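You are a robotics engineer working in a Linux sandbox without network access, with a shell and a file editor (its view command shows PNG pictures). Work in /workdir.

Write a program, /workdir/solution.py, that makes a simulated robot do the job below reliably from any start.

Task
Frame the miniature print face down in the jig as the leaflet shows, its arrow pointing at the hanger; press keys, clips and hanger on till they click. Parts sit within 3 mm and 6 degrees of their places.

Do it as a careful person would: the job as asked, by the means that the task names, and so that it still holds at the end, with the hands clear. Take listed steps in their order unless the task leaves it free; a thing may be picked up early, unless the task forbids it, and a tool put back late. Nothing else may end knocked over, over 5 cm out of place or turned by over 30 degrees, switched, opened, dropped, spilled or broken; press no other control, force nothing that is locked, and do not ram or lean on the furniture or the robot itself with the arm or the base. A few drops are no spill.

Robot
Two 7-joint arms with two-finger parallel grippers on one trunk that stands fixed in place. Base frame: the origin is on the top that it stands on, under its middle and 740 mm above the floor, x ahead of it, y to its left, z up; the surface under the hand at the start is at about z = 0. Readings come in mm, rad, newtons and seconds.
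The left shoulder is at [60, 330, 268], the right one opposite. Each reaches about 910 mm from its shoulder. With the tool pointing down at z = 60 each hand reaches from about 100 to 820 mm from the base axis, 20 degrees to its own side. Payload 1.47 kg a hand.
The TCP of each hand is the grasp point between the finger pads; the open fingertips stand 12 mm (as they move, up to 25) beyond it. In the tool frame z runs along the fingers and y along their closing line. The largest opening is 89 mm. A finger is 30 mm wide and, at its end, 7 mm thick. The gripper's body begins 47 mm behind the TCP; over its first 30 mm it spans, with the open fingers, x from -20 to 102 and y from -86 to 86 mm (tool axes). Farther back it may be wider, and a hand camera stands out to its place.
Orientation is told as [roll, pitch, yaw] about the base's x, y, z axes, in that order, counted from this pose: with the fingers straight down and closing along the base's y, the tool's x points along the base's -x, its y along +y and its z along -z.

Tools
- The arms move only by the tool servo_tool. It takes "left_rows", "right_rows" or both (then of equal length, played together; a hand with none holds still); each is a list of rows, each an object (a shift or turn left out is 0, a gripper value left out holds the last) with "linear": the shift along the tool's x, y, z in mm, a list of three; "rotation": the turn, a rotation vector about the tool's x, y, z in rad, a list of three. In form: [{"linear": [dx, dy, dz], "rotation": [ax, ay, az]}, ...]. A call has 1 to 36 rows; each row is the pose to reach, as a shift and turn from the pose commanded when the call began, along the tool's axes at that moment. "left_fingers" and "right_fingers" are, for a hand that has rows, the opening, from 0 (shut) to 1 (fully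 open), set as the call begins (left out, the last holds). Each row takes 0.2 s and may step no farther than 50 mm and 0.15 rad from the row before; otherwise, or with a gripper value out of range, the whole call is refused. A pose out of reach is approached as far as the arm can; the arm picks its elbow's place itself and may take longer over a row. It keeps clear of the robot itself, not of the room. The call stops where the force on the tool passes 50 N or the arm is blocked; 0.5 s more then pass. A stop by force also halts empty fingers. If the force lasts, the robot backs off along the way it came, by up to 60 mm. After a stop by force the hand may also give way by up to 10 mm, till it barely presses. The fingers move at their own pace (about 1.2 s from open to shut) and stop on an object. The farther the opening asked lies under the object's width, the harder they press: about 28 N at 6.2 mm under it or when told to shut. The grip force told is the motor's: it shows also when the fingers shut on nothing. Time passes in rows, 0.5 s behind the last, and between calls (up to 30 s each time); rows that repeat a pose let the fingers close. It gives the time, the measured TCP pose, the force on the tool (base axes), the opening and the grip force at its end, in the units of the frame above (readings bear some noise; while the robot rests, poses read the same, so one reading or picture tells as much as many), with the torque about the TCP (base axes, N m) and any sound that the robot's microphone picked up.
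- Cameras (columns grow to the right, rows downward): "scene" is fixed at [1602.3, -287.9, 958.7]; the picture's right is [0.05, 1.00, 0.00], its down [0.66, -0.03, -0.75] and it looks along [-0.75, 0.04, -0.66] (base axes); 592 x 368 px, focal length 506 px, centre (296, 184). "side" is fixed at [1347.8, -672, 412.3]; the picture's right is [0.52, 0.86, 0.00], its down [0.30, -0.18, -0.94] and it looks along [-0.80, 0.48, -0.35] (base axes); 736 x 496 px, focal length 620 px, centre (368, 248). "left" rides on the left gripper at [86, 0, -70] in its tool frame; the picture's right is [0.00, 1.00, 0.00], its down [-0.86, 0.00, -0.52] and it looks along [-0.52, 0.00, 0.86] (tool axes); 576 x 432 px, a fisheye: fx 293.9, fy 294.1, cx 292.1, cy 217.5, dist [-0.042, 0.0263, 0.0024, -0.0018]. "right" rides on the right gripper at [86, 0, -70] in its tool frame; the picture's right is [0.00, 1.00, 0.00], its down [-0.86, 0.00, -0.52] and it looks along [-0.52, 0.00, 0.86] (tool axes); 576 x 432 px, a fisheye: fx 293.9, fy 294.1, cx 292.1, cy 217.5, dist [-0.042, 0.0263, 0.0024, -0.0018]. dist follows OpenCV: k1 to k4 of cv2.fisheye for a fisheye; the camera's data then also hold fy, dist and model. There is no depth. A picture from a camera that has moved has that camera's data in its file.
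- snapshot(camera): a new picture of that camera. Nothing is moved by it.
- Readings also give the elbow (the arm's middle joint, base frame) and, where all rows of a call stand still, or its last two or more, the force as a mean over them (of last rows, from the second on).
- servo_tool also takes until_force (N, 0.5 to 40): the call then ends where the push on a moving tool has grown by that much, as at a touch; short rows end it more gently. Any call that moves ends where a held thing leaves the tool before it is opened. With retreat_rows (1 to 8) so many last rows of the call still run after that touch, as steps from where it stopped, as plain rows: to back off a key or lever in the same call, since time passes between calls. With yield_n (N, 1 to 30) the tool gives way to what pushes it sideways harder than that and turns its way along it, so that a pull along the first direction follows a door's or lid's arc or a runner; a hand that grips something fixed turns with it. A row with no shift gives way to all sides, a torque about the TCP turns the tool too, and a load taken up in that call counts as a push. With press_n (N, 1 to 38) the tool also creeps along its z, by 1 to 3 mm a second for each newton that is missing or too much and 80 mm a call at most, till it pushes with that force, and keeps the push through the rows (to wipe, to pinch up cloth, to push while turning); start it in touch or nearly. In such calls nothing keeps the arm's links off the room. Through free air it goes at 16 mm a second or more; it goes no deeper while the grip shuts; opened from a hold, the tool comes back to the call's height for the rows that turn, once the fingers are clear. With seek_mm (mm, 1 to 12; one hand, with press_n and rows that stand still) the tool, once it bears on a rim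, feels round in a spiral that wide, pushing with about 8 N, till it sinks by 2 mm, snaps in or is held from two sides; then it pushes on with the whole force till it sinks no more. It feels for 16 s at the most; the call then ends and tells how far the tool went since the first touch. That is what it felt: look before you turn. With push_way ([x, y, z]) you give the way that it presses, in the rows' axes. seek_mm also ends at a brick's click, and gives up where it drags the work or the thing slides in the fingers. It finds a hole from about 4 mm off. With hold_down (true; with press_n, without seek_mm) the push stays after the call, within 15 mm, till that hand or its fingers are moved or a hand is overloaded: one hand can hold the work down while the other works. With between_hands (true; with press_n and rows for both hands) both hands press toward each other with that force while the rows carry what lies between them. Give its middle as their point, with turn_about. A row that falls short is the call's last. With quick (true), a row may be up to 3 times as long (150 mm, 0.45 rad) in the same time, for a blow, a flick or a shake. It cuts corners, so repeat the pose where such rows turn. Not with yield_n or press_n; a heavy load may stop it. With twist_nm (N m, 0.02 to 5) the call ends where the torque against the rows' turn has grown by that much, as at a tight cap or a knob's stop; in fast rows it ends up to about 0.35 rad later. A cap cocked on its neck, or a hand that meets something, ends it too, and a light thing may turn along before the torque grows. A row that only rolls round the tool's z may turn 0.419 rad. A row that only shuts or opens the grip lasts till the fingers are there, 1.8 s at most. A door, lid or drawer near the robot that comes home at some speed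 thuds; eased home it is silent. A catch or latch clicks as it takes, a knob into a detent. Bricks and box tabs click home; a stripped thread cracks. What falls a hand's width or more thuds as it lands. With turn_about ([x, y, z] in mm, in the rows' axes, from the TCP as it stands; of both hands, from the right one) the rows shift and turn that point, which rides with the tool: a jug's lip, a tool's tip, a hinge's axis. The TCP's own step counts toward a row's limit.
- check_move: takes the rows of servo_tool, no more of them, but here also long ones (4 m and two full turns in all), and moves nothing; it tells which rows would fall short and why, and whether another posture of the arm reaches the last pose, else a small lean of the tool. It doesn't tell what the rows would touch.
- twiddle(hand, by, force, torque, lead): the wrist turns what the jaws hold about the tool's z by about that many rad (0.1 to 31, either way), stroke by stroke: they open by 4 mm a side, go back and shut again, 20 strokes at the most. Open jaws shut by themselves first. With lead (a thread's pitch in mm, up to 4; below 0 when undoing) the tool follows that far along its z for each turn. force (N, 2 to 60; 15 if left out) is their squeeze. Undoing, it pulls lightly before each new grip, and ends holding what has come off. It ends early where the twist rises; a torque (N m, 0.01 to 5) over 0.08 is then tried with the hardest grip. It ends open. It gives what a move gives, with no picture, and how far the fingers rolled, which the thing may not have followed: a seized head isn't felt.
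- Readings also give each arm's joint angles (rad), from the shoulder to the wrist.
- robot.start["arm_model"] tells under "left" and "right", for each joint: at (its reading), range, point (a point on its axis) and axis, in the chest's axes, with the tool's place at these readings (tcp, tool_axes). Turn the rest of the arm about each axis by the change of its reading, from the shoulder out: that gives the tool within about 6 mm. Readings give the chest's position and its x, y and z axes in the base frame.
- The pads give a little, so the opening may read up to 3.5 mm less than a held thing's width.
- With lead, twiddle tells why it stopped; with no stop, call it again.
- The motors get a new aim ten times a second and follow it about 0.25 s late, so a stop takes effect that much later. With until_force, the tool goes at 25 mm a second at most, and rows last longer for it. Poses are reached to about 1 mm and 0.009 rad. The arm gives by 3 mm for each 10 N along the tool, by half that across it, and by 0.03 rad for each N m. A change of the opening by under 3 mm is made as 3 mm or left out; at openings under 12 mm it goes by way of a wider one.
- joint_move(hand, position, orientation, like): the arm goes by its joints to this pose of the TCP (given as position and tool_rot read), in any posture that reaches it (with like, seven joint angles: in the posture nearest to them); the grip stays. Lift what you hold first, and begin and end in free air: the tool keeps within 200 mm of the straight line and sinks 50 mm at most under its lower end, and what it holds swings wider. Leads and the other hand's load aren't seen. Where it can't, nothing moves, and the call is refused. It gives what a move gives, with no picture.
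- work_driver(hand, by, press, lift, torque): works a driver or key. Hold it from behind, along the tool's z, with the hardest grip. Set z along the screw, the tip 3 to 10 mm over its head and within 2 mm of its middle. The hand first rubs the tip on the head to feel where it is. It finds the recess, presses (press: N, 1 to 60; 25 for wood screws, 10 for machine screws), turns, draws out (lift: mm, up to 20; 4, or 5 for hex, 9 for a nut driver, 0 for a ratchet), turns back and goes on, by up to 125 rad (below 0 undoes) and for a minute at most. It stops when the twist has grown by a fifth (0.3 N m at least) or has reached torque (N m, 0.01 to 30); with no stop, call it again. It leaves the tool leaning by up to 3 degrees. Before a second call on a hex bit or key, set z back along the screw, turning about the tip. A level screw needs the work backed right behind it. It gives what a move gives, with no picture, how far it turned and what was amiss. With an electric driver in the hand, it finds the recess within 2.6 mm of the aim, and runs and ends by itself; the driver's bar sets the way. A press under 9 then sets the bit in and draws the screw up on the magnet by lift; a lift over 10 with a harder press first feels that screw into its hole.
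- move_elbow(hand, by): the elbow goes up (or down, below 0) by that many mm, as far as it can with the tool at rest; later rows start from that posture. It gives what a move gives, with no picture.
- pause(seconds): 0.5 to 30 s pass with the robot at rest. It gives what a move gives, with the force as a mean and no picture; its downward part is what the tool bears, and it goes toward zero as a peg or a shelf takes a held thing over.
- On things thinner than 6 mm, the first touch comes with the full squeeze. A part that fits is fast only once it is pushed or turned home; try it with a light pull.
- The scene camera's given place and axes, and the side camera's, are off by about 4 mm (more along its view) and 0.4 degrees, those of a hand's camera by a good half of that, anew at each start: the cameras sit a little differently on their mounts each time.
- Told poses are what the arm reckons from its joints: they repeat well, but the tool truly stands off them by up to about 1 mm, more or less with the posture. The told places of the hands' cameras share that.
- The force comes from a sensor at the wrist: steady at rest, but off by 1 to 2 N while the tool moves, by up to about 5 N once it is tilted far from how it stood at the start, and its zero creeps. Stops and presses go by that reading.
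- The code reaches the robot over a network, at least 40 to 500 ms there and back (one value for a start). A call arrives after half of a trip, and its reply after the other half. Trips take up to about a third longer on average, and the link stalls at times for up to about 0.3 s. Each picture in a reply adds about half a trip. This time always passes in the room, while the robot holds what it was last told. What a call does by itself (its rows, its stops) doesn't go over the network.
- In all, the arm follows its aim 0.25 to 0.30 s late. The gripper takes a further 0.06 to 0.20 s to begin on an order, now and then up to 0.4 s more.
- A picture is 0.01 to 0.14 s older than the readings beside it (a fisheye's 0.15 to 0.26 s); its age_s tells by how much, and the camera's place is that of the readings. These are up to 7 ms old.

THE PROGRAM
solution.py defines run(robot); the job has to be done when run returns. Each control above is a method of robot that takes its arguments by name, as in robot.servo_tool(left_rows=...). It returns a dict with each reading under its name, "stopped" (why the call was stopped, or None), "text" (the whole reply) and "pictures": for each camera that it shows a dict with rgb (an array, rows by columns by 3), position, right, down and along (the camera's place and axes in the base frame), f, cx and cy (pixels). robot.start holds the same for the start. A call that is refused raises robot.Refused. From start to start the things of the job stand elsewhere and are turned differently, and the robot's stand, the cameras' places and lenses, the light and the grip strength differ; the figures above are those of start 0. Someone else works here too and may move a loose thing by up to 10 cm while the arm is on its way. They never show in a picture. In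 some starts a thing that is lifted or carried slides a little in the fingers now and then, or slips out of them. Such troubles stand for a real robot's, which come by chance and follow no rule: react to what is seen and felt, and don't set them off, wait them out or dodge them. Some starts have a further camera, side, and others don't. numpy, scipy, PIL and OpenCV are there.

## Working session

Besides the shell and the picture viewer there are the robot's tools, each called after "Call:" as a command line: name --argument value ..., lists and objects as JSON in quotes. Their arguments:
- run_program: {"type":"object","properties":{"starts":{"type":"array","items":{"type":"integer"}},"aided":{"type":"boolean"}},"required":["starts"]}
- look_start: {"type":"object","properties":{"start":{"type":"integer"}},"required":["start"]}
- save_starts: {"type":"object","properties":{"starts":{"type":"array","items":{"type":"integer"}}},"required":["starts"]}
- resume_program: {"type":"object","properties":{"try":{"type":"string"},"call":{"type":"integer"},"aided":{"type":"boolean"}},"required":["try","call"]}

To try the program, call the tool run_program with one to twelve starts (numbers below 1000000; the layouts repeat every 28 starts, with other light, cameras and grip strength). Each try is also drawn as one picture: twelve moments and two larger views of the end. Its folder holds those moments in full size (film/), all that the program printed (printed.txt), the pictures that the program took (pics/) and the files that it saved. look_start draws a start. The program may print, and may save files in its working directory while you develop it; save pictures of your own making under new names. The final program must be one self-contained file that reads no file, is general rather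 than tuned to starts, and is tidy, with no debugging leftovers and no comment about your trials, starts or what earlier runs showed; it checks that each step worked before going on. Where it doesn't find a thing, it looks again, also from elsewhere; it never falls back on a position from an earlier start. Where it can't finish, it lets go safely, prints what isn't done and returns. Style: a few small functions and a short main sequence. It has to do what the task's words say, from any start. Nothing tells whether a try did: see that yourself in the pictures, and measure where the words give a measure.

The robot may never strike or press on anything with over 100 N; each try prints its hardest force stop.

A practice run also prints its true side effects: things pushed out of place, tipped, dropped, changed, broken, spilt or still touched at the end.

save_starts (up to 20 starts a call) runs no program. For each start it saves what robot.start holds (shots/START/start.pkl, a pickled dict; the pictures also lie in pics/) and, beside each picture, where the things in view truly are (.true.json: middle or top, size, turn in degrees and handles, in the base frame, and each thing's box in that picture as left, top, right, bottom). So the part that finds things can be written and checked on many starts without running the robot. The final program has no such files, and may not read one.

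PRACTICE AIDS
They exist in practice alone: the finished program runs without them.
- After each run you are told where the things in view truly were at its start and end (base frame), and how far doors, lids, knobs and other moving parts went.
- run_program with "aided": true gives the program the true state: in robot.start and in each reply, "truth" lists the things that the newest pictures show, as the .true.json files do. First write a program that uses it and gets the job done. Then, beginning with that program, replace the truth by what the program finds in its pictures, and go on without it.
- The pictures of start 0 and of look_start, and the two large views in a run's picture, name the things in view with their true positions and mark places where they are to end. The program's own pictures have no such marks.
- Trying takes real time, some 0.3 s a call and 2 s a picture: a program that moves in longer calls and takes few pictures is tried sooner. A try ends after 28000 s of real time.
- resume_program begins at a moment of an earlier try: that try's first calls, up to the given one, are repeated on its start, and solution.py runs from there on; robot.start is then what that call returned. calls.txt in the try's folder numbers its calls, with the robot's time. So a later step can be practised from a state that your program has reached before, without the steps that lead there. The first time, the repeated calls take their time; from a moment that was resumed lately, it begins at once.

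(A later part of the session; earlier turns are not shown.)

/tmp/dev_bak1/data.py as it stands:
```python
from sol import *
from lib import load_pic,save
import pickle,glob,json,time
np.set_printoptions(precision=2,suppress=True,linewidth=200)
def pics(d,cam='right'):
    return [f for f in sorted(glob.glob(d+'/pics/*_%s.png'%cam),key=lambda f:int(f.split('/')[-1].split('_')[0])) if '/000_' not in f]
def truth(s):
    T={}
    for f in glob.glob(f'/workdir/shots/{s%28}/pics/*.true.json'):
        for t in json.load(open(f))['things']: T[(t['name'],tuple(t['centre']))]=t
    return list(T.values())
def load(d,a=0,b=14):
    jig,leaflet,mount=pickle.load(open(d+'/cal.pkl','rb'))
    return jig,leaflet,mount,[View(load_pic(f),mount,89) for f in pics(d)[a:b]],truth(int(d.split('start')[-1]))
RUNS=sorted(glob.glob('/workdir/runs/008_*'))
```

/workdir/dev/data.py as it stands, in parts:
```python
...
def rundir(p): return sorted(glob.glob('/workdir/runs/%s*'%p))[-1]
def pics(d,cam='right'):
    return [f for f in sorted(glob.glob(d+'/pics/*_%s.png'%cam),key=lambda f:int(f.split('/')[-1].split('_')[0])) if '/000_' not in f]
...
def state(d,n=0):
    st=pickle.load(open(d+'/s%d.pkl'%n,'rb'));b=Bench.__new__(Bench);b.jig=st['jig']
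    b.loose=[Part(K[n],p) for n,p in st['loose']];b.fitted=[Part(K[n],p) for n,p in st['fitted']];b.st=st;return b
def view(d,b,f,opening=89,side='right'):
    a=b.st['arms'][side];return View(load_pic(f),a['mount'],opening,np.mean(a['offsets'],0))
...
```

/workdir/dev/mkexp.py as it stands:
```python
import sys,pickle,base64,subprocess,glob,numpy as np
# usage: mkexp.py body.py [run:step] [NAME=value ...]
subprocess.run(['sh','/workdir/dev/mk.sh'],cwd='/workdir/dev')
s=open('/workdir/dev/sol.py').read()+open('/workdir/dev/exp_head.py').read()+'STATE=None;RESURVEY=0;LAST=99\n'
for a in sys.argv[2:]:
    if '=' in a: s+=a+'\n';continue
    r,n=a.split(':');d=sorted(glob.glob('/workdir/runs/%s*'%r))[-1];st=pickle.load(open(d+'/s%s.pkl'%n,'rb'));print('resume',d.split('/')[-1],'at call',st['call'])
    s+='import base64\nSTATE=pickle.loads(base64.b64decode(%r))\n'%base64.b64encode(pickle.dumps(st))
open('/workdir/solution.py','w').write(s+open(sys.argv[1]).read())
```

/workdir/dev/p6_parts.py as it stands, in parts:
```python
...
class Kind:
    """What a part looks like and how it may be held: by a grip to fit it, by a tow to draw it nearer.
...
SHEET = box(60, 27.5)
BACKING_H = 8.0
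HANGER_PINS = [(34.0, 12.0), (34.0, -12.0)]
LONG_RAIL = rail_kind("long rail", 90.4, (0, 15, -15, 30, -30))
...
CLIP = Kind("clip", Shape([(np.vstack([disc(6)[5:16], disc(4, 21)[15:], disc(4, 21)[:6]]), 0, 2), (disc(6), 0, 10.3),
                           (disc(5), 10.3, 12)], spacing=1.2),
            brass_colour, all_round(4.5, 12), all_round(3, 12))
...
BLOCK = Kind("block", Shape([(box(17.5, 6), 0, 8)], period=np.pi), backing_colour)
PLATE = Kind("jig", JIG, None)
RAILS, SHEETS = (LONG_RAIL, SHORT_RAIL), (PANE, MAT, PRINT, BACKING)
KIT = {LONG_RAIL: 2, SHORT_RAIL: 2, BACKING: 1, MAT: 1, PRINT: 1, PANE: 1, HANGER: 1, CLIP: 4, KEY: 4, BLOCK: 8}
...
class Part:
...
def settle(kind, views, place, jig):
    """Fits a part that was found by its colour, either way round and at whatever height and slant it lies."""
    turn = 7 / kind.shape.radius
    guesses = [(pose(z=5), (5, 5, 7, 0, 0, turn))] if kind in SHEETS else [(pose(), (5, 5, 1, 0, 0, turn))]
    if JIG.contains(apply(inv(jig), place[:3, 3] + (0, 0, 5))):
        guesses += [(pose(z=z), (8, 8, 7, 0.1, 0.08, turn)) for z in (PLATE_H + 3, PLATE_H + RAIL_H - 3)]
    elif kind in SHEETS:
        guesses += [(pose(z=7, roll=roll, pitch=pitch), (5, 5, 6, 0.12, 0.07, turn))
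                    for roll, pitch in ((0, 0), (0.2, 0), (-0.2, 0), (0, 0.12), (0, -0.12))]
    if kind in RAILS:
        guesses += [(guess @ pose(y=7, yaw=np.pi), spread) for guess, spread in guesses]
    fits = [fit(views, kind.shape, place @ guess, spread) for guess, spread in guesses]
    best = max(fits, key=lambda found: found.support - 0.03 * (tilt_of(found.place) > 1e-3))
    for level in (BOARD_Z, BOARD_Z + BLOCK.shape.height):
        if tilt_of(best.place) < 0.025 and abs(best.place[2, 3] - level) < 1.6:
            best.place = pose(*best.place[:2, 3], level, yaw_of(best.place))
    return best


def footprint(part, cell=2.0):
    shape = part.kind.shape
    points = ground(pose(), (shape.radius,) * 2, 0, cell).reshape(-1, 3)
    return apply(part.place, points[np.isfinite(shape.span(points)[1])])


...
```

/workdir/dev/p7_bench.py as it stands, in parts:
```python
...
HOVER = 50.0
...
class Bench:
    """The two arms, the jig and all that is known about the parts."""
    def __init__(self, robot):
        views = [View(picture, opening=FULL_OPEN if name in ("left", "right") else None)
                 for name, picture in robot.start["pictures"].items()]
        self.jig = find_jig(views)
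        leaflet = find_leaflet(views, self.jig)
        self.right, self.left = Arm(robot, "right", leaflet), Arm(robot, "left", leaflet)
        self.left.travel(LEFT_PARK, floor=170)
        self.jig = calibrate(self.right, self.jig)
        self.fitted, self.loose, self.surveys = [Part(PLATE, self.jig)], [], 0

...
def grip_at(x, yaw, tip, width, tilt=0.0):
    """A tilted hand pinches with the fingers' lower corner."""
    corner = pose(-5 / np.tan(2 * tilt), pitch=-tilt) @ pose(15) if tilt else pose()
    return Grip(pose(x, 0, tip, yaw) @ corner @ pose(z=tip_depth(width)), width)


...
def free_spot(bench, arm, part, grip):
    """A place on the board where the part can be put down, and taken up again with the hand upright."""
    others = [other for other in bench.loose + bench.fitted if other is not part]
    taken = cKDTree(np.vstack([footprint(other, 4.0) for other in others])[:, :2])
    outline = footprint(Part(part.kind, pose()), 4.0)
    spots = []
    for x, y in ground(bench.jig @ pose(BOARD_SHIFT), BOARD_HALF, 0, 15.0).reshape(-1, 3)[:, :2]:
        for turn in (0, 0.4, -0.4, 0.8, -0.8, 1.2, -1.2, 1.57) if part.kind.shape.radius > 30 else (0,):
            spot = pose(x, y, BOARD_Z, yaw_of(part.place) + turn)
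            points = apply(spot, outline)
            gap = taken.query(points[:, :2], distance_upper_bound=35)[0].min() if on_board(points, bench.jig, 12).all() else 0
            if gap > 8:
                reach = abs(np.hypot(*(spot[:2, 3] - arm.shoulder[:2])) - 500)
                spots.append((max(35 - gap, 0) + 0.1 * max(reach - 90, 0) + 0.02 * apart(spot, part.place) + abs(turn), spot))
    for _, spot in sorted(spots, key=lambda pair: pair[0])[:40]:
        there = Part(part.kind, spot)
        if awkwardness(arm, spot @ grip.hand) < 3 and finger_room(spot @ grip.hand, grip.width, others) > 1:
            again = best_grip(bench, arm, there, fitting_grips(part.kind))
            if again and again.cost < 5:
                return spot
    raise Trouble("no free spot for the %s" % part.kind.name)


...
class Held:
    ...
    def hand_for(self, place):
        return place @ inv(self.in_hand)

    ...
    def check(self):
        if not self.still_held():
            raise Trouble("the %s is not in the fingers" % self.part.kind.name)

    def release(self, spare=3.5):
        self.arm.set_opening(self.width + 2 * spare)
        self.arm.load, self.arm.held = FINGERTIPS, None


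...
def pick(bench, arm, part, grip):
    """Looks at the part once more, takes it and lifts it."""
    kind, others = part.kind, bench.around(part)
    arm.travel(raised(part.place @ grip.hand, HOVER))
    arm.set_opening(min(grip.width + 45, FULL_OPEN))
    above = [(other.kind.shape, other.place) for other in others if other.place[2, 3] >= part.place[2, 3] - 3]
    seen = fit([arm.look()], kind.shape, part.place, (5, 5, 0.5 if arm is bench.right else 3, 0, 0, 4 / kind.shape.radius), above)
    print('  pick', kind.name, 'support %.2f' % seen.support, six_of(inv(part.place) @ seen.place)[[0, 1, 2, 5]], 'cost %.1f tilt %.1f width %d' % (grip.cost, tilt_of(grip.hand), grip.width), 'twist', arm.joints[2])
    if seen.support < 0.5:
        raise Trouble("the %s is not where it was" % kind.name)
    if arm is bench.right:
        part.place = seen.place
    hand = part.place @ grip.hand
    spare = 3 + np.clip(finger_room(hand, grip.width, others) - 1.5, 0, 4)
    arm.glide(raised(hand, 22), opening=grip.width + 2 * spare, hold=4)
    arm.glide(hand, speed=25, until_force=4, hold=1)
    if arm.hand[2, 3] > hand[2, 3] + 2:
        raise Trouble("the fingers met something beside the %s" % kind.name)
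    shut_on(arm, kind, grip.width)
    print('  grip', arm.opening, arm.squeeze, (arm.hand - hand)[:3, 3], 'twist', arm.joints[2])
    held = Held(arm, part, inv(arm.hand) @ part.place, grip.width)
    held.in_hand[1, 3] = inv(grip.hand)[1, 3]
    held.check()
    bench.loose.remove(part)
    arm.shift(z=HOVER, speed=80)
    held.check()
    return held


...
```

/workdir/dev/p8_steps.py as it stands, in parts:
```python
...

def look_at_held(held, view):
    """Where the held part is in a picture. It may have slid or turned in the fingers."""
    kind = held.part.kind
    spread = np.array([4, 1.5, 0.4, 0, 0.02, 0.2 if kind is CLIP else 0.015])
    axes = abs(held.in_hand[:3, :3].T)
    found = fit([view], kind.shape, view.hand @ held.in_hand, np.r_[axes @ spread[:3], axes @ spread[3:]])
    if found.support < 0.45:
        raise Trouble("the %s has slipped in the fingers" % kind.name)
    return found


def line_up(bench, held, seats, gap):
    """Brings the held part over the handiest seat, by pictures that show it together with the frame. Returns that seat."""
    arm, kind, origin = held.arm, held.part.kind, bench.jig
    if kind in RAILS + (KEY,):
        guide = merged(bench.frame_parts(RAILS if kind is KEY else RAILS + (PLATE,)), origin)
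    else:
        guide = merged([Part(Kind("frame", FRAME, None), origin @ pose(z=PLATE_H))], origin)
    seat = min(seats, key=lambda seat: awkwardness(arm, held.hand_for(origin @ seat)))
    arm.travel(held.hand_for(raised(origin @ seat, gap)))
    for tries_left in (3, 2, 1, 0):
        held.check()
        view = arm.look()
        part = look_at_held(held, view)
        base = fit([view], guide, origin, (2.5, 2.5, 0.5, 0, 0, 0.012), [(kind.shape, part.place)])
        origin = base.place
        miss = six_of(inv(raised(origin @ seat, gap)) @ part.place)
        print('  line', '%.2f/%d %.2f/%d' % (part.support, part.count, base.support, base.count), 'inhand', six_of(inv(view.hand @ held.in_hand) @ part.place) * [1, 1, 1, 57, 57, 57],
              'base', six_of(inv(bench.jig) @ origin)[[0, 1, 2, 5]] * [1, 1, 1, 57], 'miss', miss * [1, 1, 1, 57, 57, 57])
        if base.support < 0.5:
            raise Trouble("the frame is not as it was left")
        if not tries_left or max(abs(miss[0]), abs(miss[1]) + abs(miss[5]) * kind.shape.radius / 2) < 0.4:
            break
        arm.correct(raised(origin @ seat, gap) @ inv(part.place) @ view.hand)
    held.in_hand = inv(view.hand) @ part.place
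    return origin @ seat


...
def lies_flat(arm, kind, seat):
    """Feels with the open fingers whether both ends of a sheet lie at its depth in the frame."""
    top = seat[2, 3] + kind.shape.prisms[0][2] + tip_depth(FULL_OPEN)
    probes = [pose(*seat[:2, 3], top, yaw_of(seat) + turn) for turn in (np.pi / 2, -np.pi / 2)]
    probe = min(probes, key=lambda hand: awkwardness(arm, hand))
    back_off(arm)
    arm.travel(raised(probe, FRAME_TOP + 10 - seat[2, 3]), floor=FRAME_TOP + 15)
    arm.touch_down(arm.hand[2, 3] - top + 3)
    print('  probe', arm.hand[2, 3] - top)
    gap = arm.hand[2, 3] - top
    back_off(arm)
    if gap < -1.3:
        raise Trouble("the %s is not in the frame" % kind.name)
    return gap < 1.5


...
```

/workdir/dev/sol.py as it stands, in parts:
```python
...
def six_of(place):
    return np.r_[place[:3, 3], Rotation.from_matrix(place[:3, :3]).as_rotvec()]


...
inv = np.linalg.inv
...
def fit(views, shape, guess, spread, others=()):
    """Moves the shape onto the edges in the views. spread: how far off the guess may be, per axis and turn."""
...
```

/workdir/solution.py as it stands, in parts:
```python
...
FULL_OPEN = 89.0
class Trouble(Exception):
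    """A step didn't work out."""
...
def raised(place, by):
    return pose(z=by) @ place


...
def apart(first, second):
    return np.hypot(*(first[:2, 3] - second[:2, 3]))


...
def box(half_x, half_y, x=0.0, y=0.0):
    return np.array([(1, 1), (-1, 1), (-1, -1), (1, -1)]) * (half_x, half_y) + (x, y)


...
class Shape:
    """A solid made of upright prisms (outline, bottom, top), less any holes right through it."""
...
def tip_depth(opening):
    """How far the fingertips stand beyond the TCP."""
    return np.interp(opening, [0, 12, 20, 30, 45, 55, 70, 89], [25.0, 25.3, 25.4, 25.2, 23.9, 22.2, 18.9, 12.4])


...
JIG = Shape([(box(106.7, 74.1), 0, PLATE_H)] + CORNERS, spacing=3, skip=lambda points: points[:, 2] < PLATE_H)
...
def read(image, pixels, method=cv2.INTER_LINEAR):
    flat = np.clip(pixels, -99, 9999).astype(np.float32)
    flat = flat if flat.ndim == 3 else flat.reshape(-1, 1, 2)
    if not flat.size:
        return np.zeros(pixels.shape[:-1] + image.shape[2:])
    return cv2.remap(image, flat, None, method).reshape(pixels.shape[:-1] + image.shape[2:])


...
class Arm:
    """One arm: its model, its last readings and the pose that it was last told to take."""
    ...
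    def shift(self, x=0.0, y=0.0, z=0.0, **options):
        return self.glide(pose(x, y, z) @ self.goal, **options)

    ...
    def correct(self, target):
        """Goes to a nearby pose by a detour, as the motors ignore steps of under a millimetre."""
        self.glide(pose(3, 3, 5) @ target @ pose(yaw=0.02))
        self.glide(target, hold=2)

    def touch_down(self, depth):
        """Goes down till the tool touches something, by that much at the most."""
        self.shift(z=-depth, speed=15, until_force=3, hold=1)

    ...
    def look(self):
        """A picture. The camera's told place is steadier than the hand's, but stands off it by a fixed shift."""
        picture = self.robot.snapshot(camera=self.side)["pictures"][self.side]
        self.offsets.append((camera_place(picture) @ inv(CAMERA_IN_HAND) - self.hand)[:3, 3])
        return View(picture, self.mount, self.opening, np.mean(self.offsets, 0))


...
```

View /tmp/b.png

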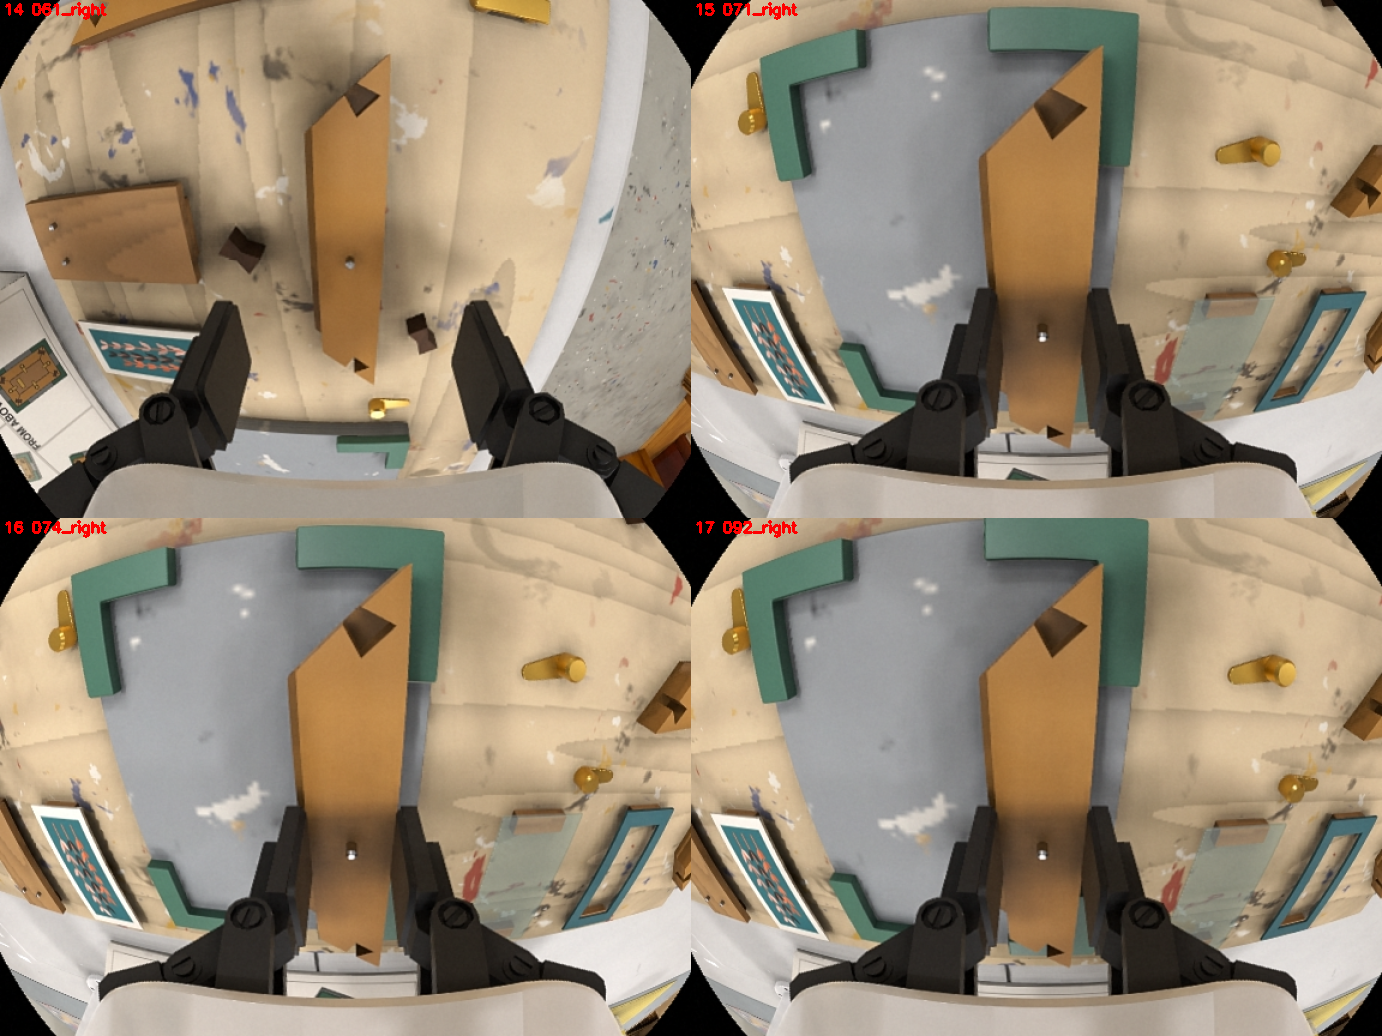

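View /tmp/a.png

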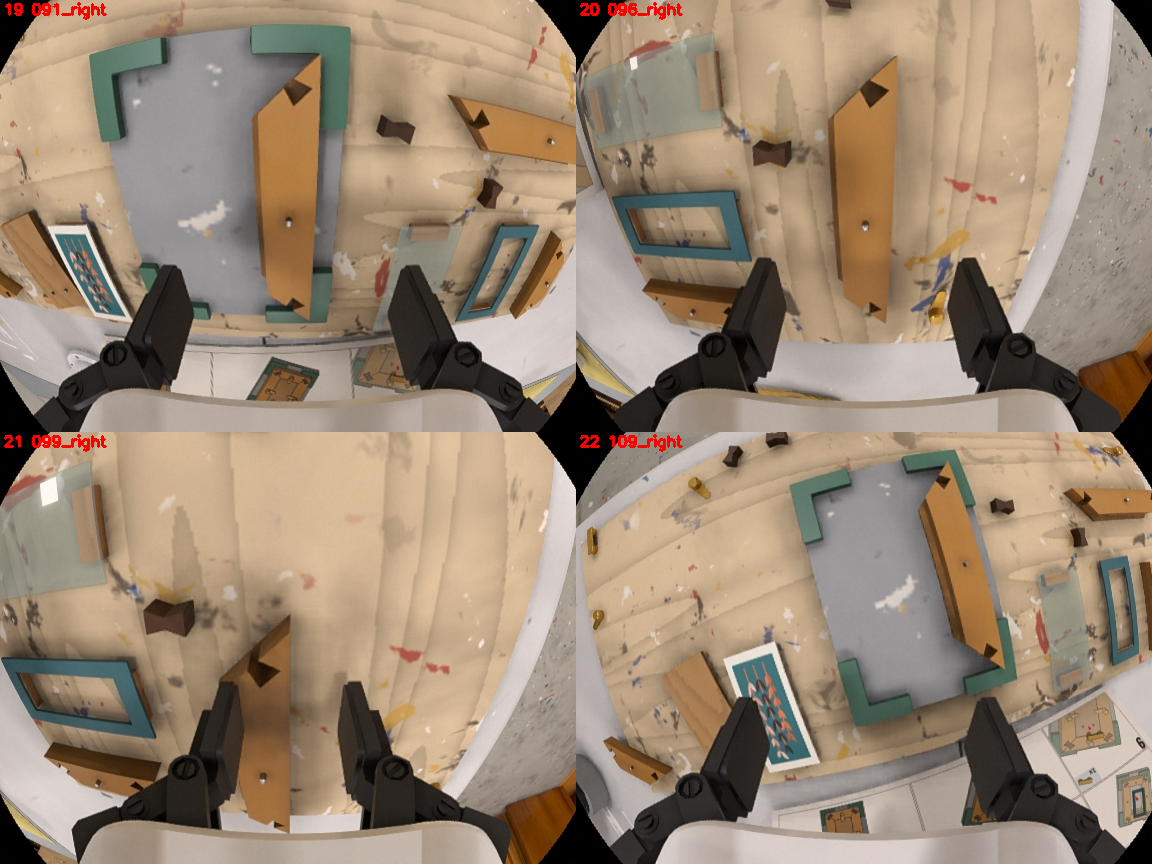

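```bash
cd /workdir/dev; cat > t.py <<'E'
from data import *
d=rundir('023_start2');b=state(d)
fs=pics(d)
for i in (15,16,17):
    v=view(d,b,fs[i],29.9)
    for yaw in (0,np.pi):
        g=inv(grip_at(0,yaw,9.5,30).hand)
        f=fit([v],LONG_RAIL.shape,v.hand@g,(6,1.5,8,0,0.1,0.015))
        print(i,yaw,round(f.support,2),f.count,six_of(inv(v.hand@g)@f.place)*S)
E
python3 t.py; cd ..; grep -h -E '  top \[|probe|STEP' runs/023_start7/printed.txt | cut -c1-100 | tr '\n' ';'
```

```text
15 0 0.79 266 [-0.02 -0.07 -2.13 -0.    1.47 -0.16]
15 3.141592653589793 0.36 254 [-4.09  0.14 -2.67  0.   -0.96 -0.1 ]
16 0 0.83 265 [ 0.07 -0.09 -2.34  0.    1.18 -0.13]
16 3.141592653589793 0.37 254 [-3.33  0.14 -2.75 -0.   -0.85 -0.11]
17 0 0.89 263 [ 0.19 -0.23 -3.25 -0.    0.48 -0.05]
17 3.141592653589793 0.39 254 [-4.32  0.2  -2.74  0.   -0.78 -0.07]
STEP 0 long rail call 45;STEP 1 long rail call 75;STEP 2 short rail call 146;STEP 3 short rail call 173;STEP 4 key call 197;  top [ 0.25 -0.37 -0.93];STEP 5 key call 226;  top [ 0.16 -0.16  0.31];STEP 6 key call 247;  top [-0.04  0.1   0.54];STEP 7 key call 271;  top [0.61 0.18 0.25];STEP 8 pane call 295;  probe -0.34468671750062896;STEP 9 mat call 316;  probe -0.4924755513510064;STEP 10 print call 337;  probe -0.5419888043714494;STEP 11 backing call 387;  probe -1.292307120975046;STEP 12 clip call 409;  top [ 0.13  0.2  -0.87];STEP 13 clip call 438;  top [0.35 0.22 0.13];STEP 14 clip call 467;  top [0.08 0.58 0.25];STEP 15 clip call 511;  top [ 0.85 -0.35  0.18];STEP 16 hanger call 553;  top [ 0.57  0.39 -1.63];
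```

```bash
cd /workdir; python3 - <<'E'
import re,glob
for d in sorted(glob.glob('runs/023*')):
    k=None;first=False
    for l in open(d+'/printed.txt'):
        if l.startswith('STEP'): k=l.split()[2];first=True
        if l.startswith('  line') and first and k in('key','clip','hanger'):
            print(d[-7:],k,l[7:l.index('base')].strip());first=False
        if k in('clip','hanger') and l.startswith(('  result','  down','  seek')): print('     ',l.strip()[:90])
E
```

```text
start13 key 0.62/50 0.70/683 inhand [-0.22 -0.12 -0.09 -0.    0.06 -0.14]
start13 key 0.67/51 0.72/784 inhand [-0.05 -0.25 -0.05 -0.   -0.37  0.03]
start13 key 0.61/51 0.83/707 inhand [ 0.04 -0.11 -0.01 -0.   -0.24  0.04]
start13 key 0.63/50 0.81/712 inhand [ 0.44  0.02 -0.13  0.    0.81 -0.02]
_start2 key 0.80/48 0.73/711 inhand [ 0.08 -0.21 -0.04 -0.    0.21  0.08]
_start2 key 0.86/47 0.80/832 inhand [-0.24 -0.2  -0.1  -0.    0.34  0.08]
_start2 key 0.82/47 0.83/721 inhand [-0.15 -0.16 -0.04 -0.    0.2   0.07]
_start2 key 0.59/47 0.83/829 inhand [-1.97 -0.1   0.17  0.    0.39  0.24]
_start7 key 0.78/53 0.80/703 inhand [-0.41 -0.02 -0.15  0.   -0.5  -0.08]
_start7 key 0.70/54 0.57/875 inhand [ 0.05 -0.06 -0.06  0.    0.16 -0.09]
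_start7 key 0.62/52 0.82/690 inhand [ 0.08 -0.06 -0.11 -0.   -0.56  0.09]
_start7 key 0.79/53 0.81/837 inhand [-0.25 -0.06 -0.12  0.    0.1   0.05]
_start7 clip 0.78/97 0.95/546 inhand [-0.32  0.05 -0.19 -0.    0.33  0.03]
      down 4.039432349127381 [-0.72 -0.61]
      result clip 0.81/129 [ 1.36  1.   -0.05  0.17  0.21 -0.  ]
_start7 clip 0.64/96 0.93/545 inhand [-0.28  0.19 -0.18  0.   -0.01 -1.57]
      down 0.6809115525841776 [ 0.14 -0.07]
      result clip 0.77/146 [ 0.11 -0.19 -0.01  0.32  0.26 -0.16]
_start7 clip 0.72/100 0.94/342 inhand [ 0.14  0.1  -0.03  0.    0.11 -0.17]
      down 5.124434847576737 [0.06 0.2 ]
      result clip 0.86/129 [ 1.05  0.16 -0.1   0.1   0.13  0.22]
_start7 clip 0.78/98 0.91/338 inhand [-0.25 -0.01 -0.13  0.    0.44  0.16]
      down 0.5929495629351891 [ 0.15 -0.21]
      result clip 0.78/129 [ 0.07  0.17  0.08 -0.15  0.13 -1.38]
_start7 hanger 0.67/37 0.88/399 inhand [ 0.76  0.04 -0.1   0.   -2.13  0.03]
      down -0.4852663651890765 [-0.08  0.41]
      result hanger 0.83/95 [-0.5  -0.04  0.01 -0.06  0.88 -0.62]
```

```bash
cd /workdir/dev; python3 - <<'E'
import re
def sub(f,a,b,n=1):
    s=open(f).read();assert a in s,(f,a);open(f,'w').write(s.replace(a,b) if n==0 else s.replace(a,b,n))
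sub('p6_parts.py','BACKING_H = 8.0','BACKING_H = 7.2')
sub('p6_parts.py','PLATE = Kind("jig", JIG, None)','PLATE = Kind("jig", JIG, None)\nREST = Kind("rest", Shape([(box(72, 42), 0, 8)], spacing=100), None)')
sub('p7_bench.py','self.fitted, self.loose, self.surveys = [Part(PLATE, self.jig)], [], 0','self.fitted, self.loose, self.rests, self.surveys = [Part(PLATE, self.jig)], [], [], 0')
sub('p7_bench.py','''    taken = cKDTree(np.vstack([footprint(other, 4.0) for other in others])[:, :2])''','''    taken = cKDTree(np.vstack([footprint(other, 4.0) for other in others + bench.rests])[:, :2])''')
sub('p7_bench.py','''    def release(self, spare=3.5):''','''    def locate(self, view):
        """Finds the part in a picture: it sits as it was gripped, or has slid down in the fingers. False if it isn't there."""
        kind, guess = self.part.kind, view.hand @ self.in_hand
        axes, turn = abs(self.in_hand[:3, :3].T), 0.2 if kind is CLIP else 0.015
        steady, slid = (fit([view], kind.shape, raised(guess, -down), np.r_[axes @ shifts, axes @ (0, tip, turn)])
                        for down, shifts, tip in ((0, (2.0, 1.5, 0.4), 0.02), (3.5, (0.6, 1.0, 3.5), 0.08)))
        found = slid if slid.support > steady.support + (0.08 if apart(steady.place, guess) < 1.2 else -0.05) else steady
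        print('  held', 'SLID' if found is slid else '', *['%.2f %s' % (f.support, six_of(inv(guess) @ f.place) * [1, 1, 1, 57, 57, 57]) for f in (steady, slid)])
        if found.support > 0.45:
            self.in_hand = inv(view.hand) @ found.place
        return found.support > 0.45

    def release(self, spare=3.5):''')
sub('p7_bench.py','''    arm.shift(z=HOVER, speed=80)
    held.check()
    return held''','''    if kind in SHEETS:
        bench.rests.append(Part(REST, part.place))
    arm.shift(z=HOVER, speed=80, hold=2)
    held.check()
    if arm is bench.right and not held.locate(arm.look()):
        arm.touch_down(HOVER + 1)
        held.release(5)
        raise Trouble("the %s sits badly in the fingers" % kind.name)
    return held''')
s=open('p8_steps.py').read()
a=s.index('def look_at_held');b=s.index('def line_up')
s=s[:a]+s[b:]
s=s.replace('''        part = look_at_held(held, view)
        base = fit([view], guide, origin, (2.5, 2.5, 0.5, 0, 0, 0.012), [(kind.shape, part.place)])
        origin = base.place
        miss = six_of(inv(raised(origin @ seat, gap)) @ part.place)
        print('  line', '%.2f/%d %.2f/%d' % (part.support, part.count, base.support, base.count), 'inhand', six_of(inv(view.hand @ held.in_hand) @ part.place) * [1, 1, 1, 57, 57, 57],
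''','''        if not held.locate(view):
            raise Trouble("the %s has slipped in the fingers" % kind.name)
        place = view.hand @ held.in_hand
        base = fit([view], guide, origin, (2.5, 2.5, 0.5, 0, 0, 0.012), [(kind.shape, place)])
        origin = base.place
        miss = six_of(inv(raised(origin @ seat, gap)) @ place)
        print('  line', '%.2f/%d' % (base.support, base.count),
''')
s=s.replace('''        arm.correct(raised(origin @ seat, gap) @ inv(part.place) @ view.hand)
    held.in_hand = inv(view.hand) @ part.place
''','''        arm.correct(held.hand_for(raised(origin @ seat, gap)))
''')
s=s.replace('''top = seat[2, 3] + kind.shape.prisms[0][2] + tip_depth(FULL_OPEN)''','''top = seat[2, 3] + kind.shape.prisms[0][2] + tip_depth(FULL_OPEN) - 0.7''')
s=s.replace('if gap < -1.3:','if gap < -1.2:')
open('p8_steps.py','w').write(s)
E
cat > exp_head.py <<'E'

import pickle,copy,traceback,builtins
np.set_printoptions(precision=2,suppress=True,linewidth=200)
LOG=open('log.txt','w');LOOKS=[];SHORT=[]
def print(*a):
    builtins.print(*a,file=LOG);LOG.flush()
    if str(a[0]).startswith(('TROUBLE','CRASH','DONE','Not done','Done')): builtins.print(' '.join(map(str,a))[-400:])
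_note=Arm._note
def _n2(s,r):
    _note(s,r)
    x=[l[:110] for l in s.text.split('\n') if not l.startswith(('time_s','left_','right_','chest','right joints','left joints','stopped in row','hardest','stops so','the right tool went'))]
    if x and r is not s.robot.start: print('   !!',x)
Arm._note=_n2
_look=Arm.look
def _l2(s):
    v=_look(s);h=s.held
    LOOKS.append(dict(side=s.side,call=s.robot.n,mount=s.mount,opening=s.opening,offset=np.mean(s.offsets,0),kind=h and h.part.kind.name,in_hand=h and h.in_hand,lens={k:x for k,x in v.lens.items() if k!='rgb'}))
    pickle.dump(LOOKS,open('looks.pkl','wb'));print('   #%d'%(len(LOOKS)-1))
    return v
Arm.look=_l2
class Counted:
    def __init__(s,r,n=0): s.r,s.n,s.start,s.Refused=r,n,r.start,r.Refused
    def __getattr__(s,k):
        def f(**a):
            out=getattr(s.r,k)(**a);s.n+=1;return out
        return f
def dump(b,name):
    arms={a.side:{k:v for k,v in vars(a).items() if k not in('robot','held')} for a in(b.right,b.left)}
    pickle.dump(dict(jig=b.jig,arms=arms,call=b.right.robot.n,**{k:[(p.kind.name,p.place) for p in getattr(b,k)] for k in('loose','fitted','rests')}),open(name+'.pkl','wb'))
def restore(robot,d):
    K={k.name:k for k in list(KIT)+[PLATE,REST]};b=Bench.__new__(Bench);b.surveys=1;b.jig=np.array(d['jig'])
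    for s in('right','left'):
        a=Arm.__new__(Arm);a.clicks=0;vars(a).update(copy.deepcopy(d['arms'][s]));a.robot=robot;a.held=None;setattr(b,s,a)
    for k in('loose','fitted','rests'): setattr(b,k,[Part(K[n],np.array(p)) for n,p in d.get(k,[])])
    return b
E
sed -i "s/print('\\\\n'\*1500,'DONE',len(b.fitted)-1)/print('DONE',len(b.fitted)-1)/" e_steps.py; cat e_steps.py; python3 mkexp.py e_steps.py TRIES_PER_STEP=3; cd ..; python3 -c "
import os;os.chdir('/tmp');import runpy;runpy.run_path('/workdir/solution.py')"
```

```text
def run(robot):
    robot=Counted(robot,STATE['call'] if STATE else 0)
    if STATE: b=restore(robot,STATE)
    else: b=Bench(robot)
    if not STATE or RESURVEY: b.survey()
    try:
        while len(b.fitted)<=min(len(STEPS),LAST+1):
            n=len(b.fitted)-1;dump(b,'s%d'%n);print('STEP',n,STEPS[n][1].name,'call',robot.n)
            if not do_step(b,*STEPS[n]): break
        dump(b,'s%d'%(len(b.fitted)-1))
    except Exception as e: print('CRASH',traceback.format_exc())
    print('DONE',len(b.fitted)-1)
```

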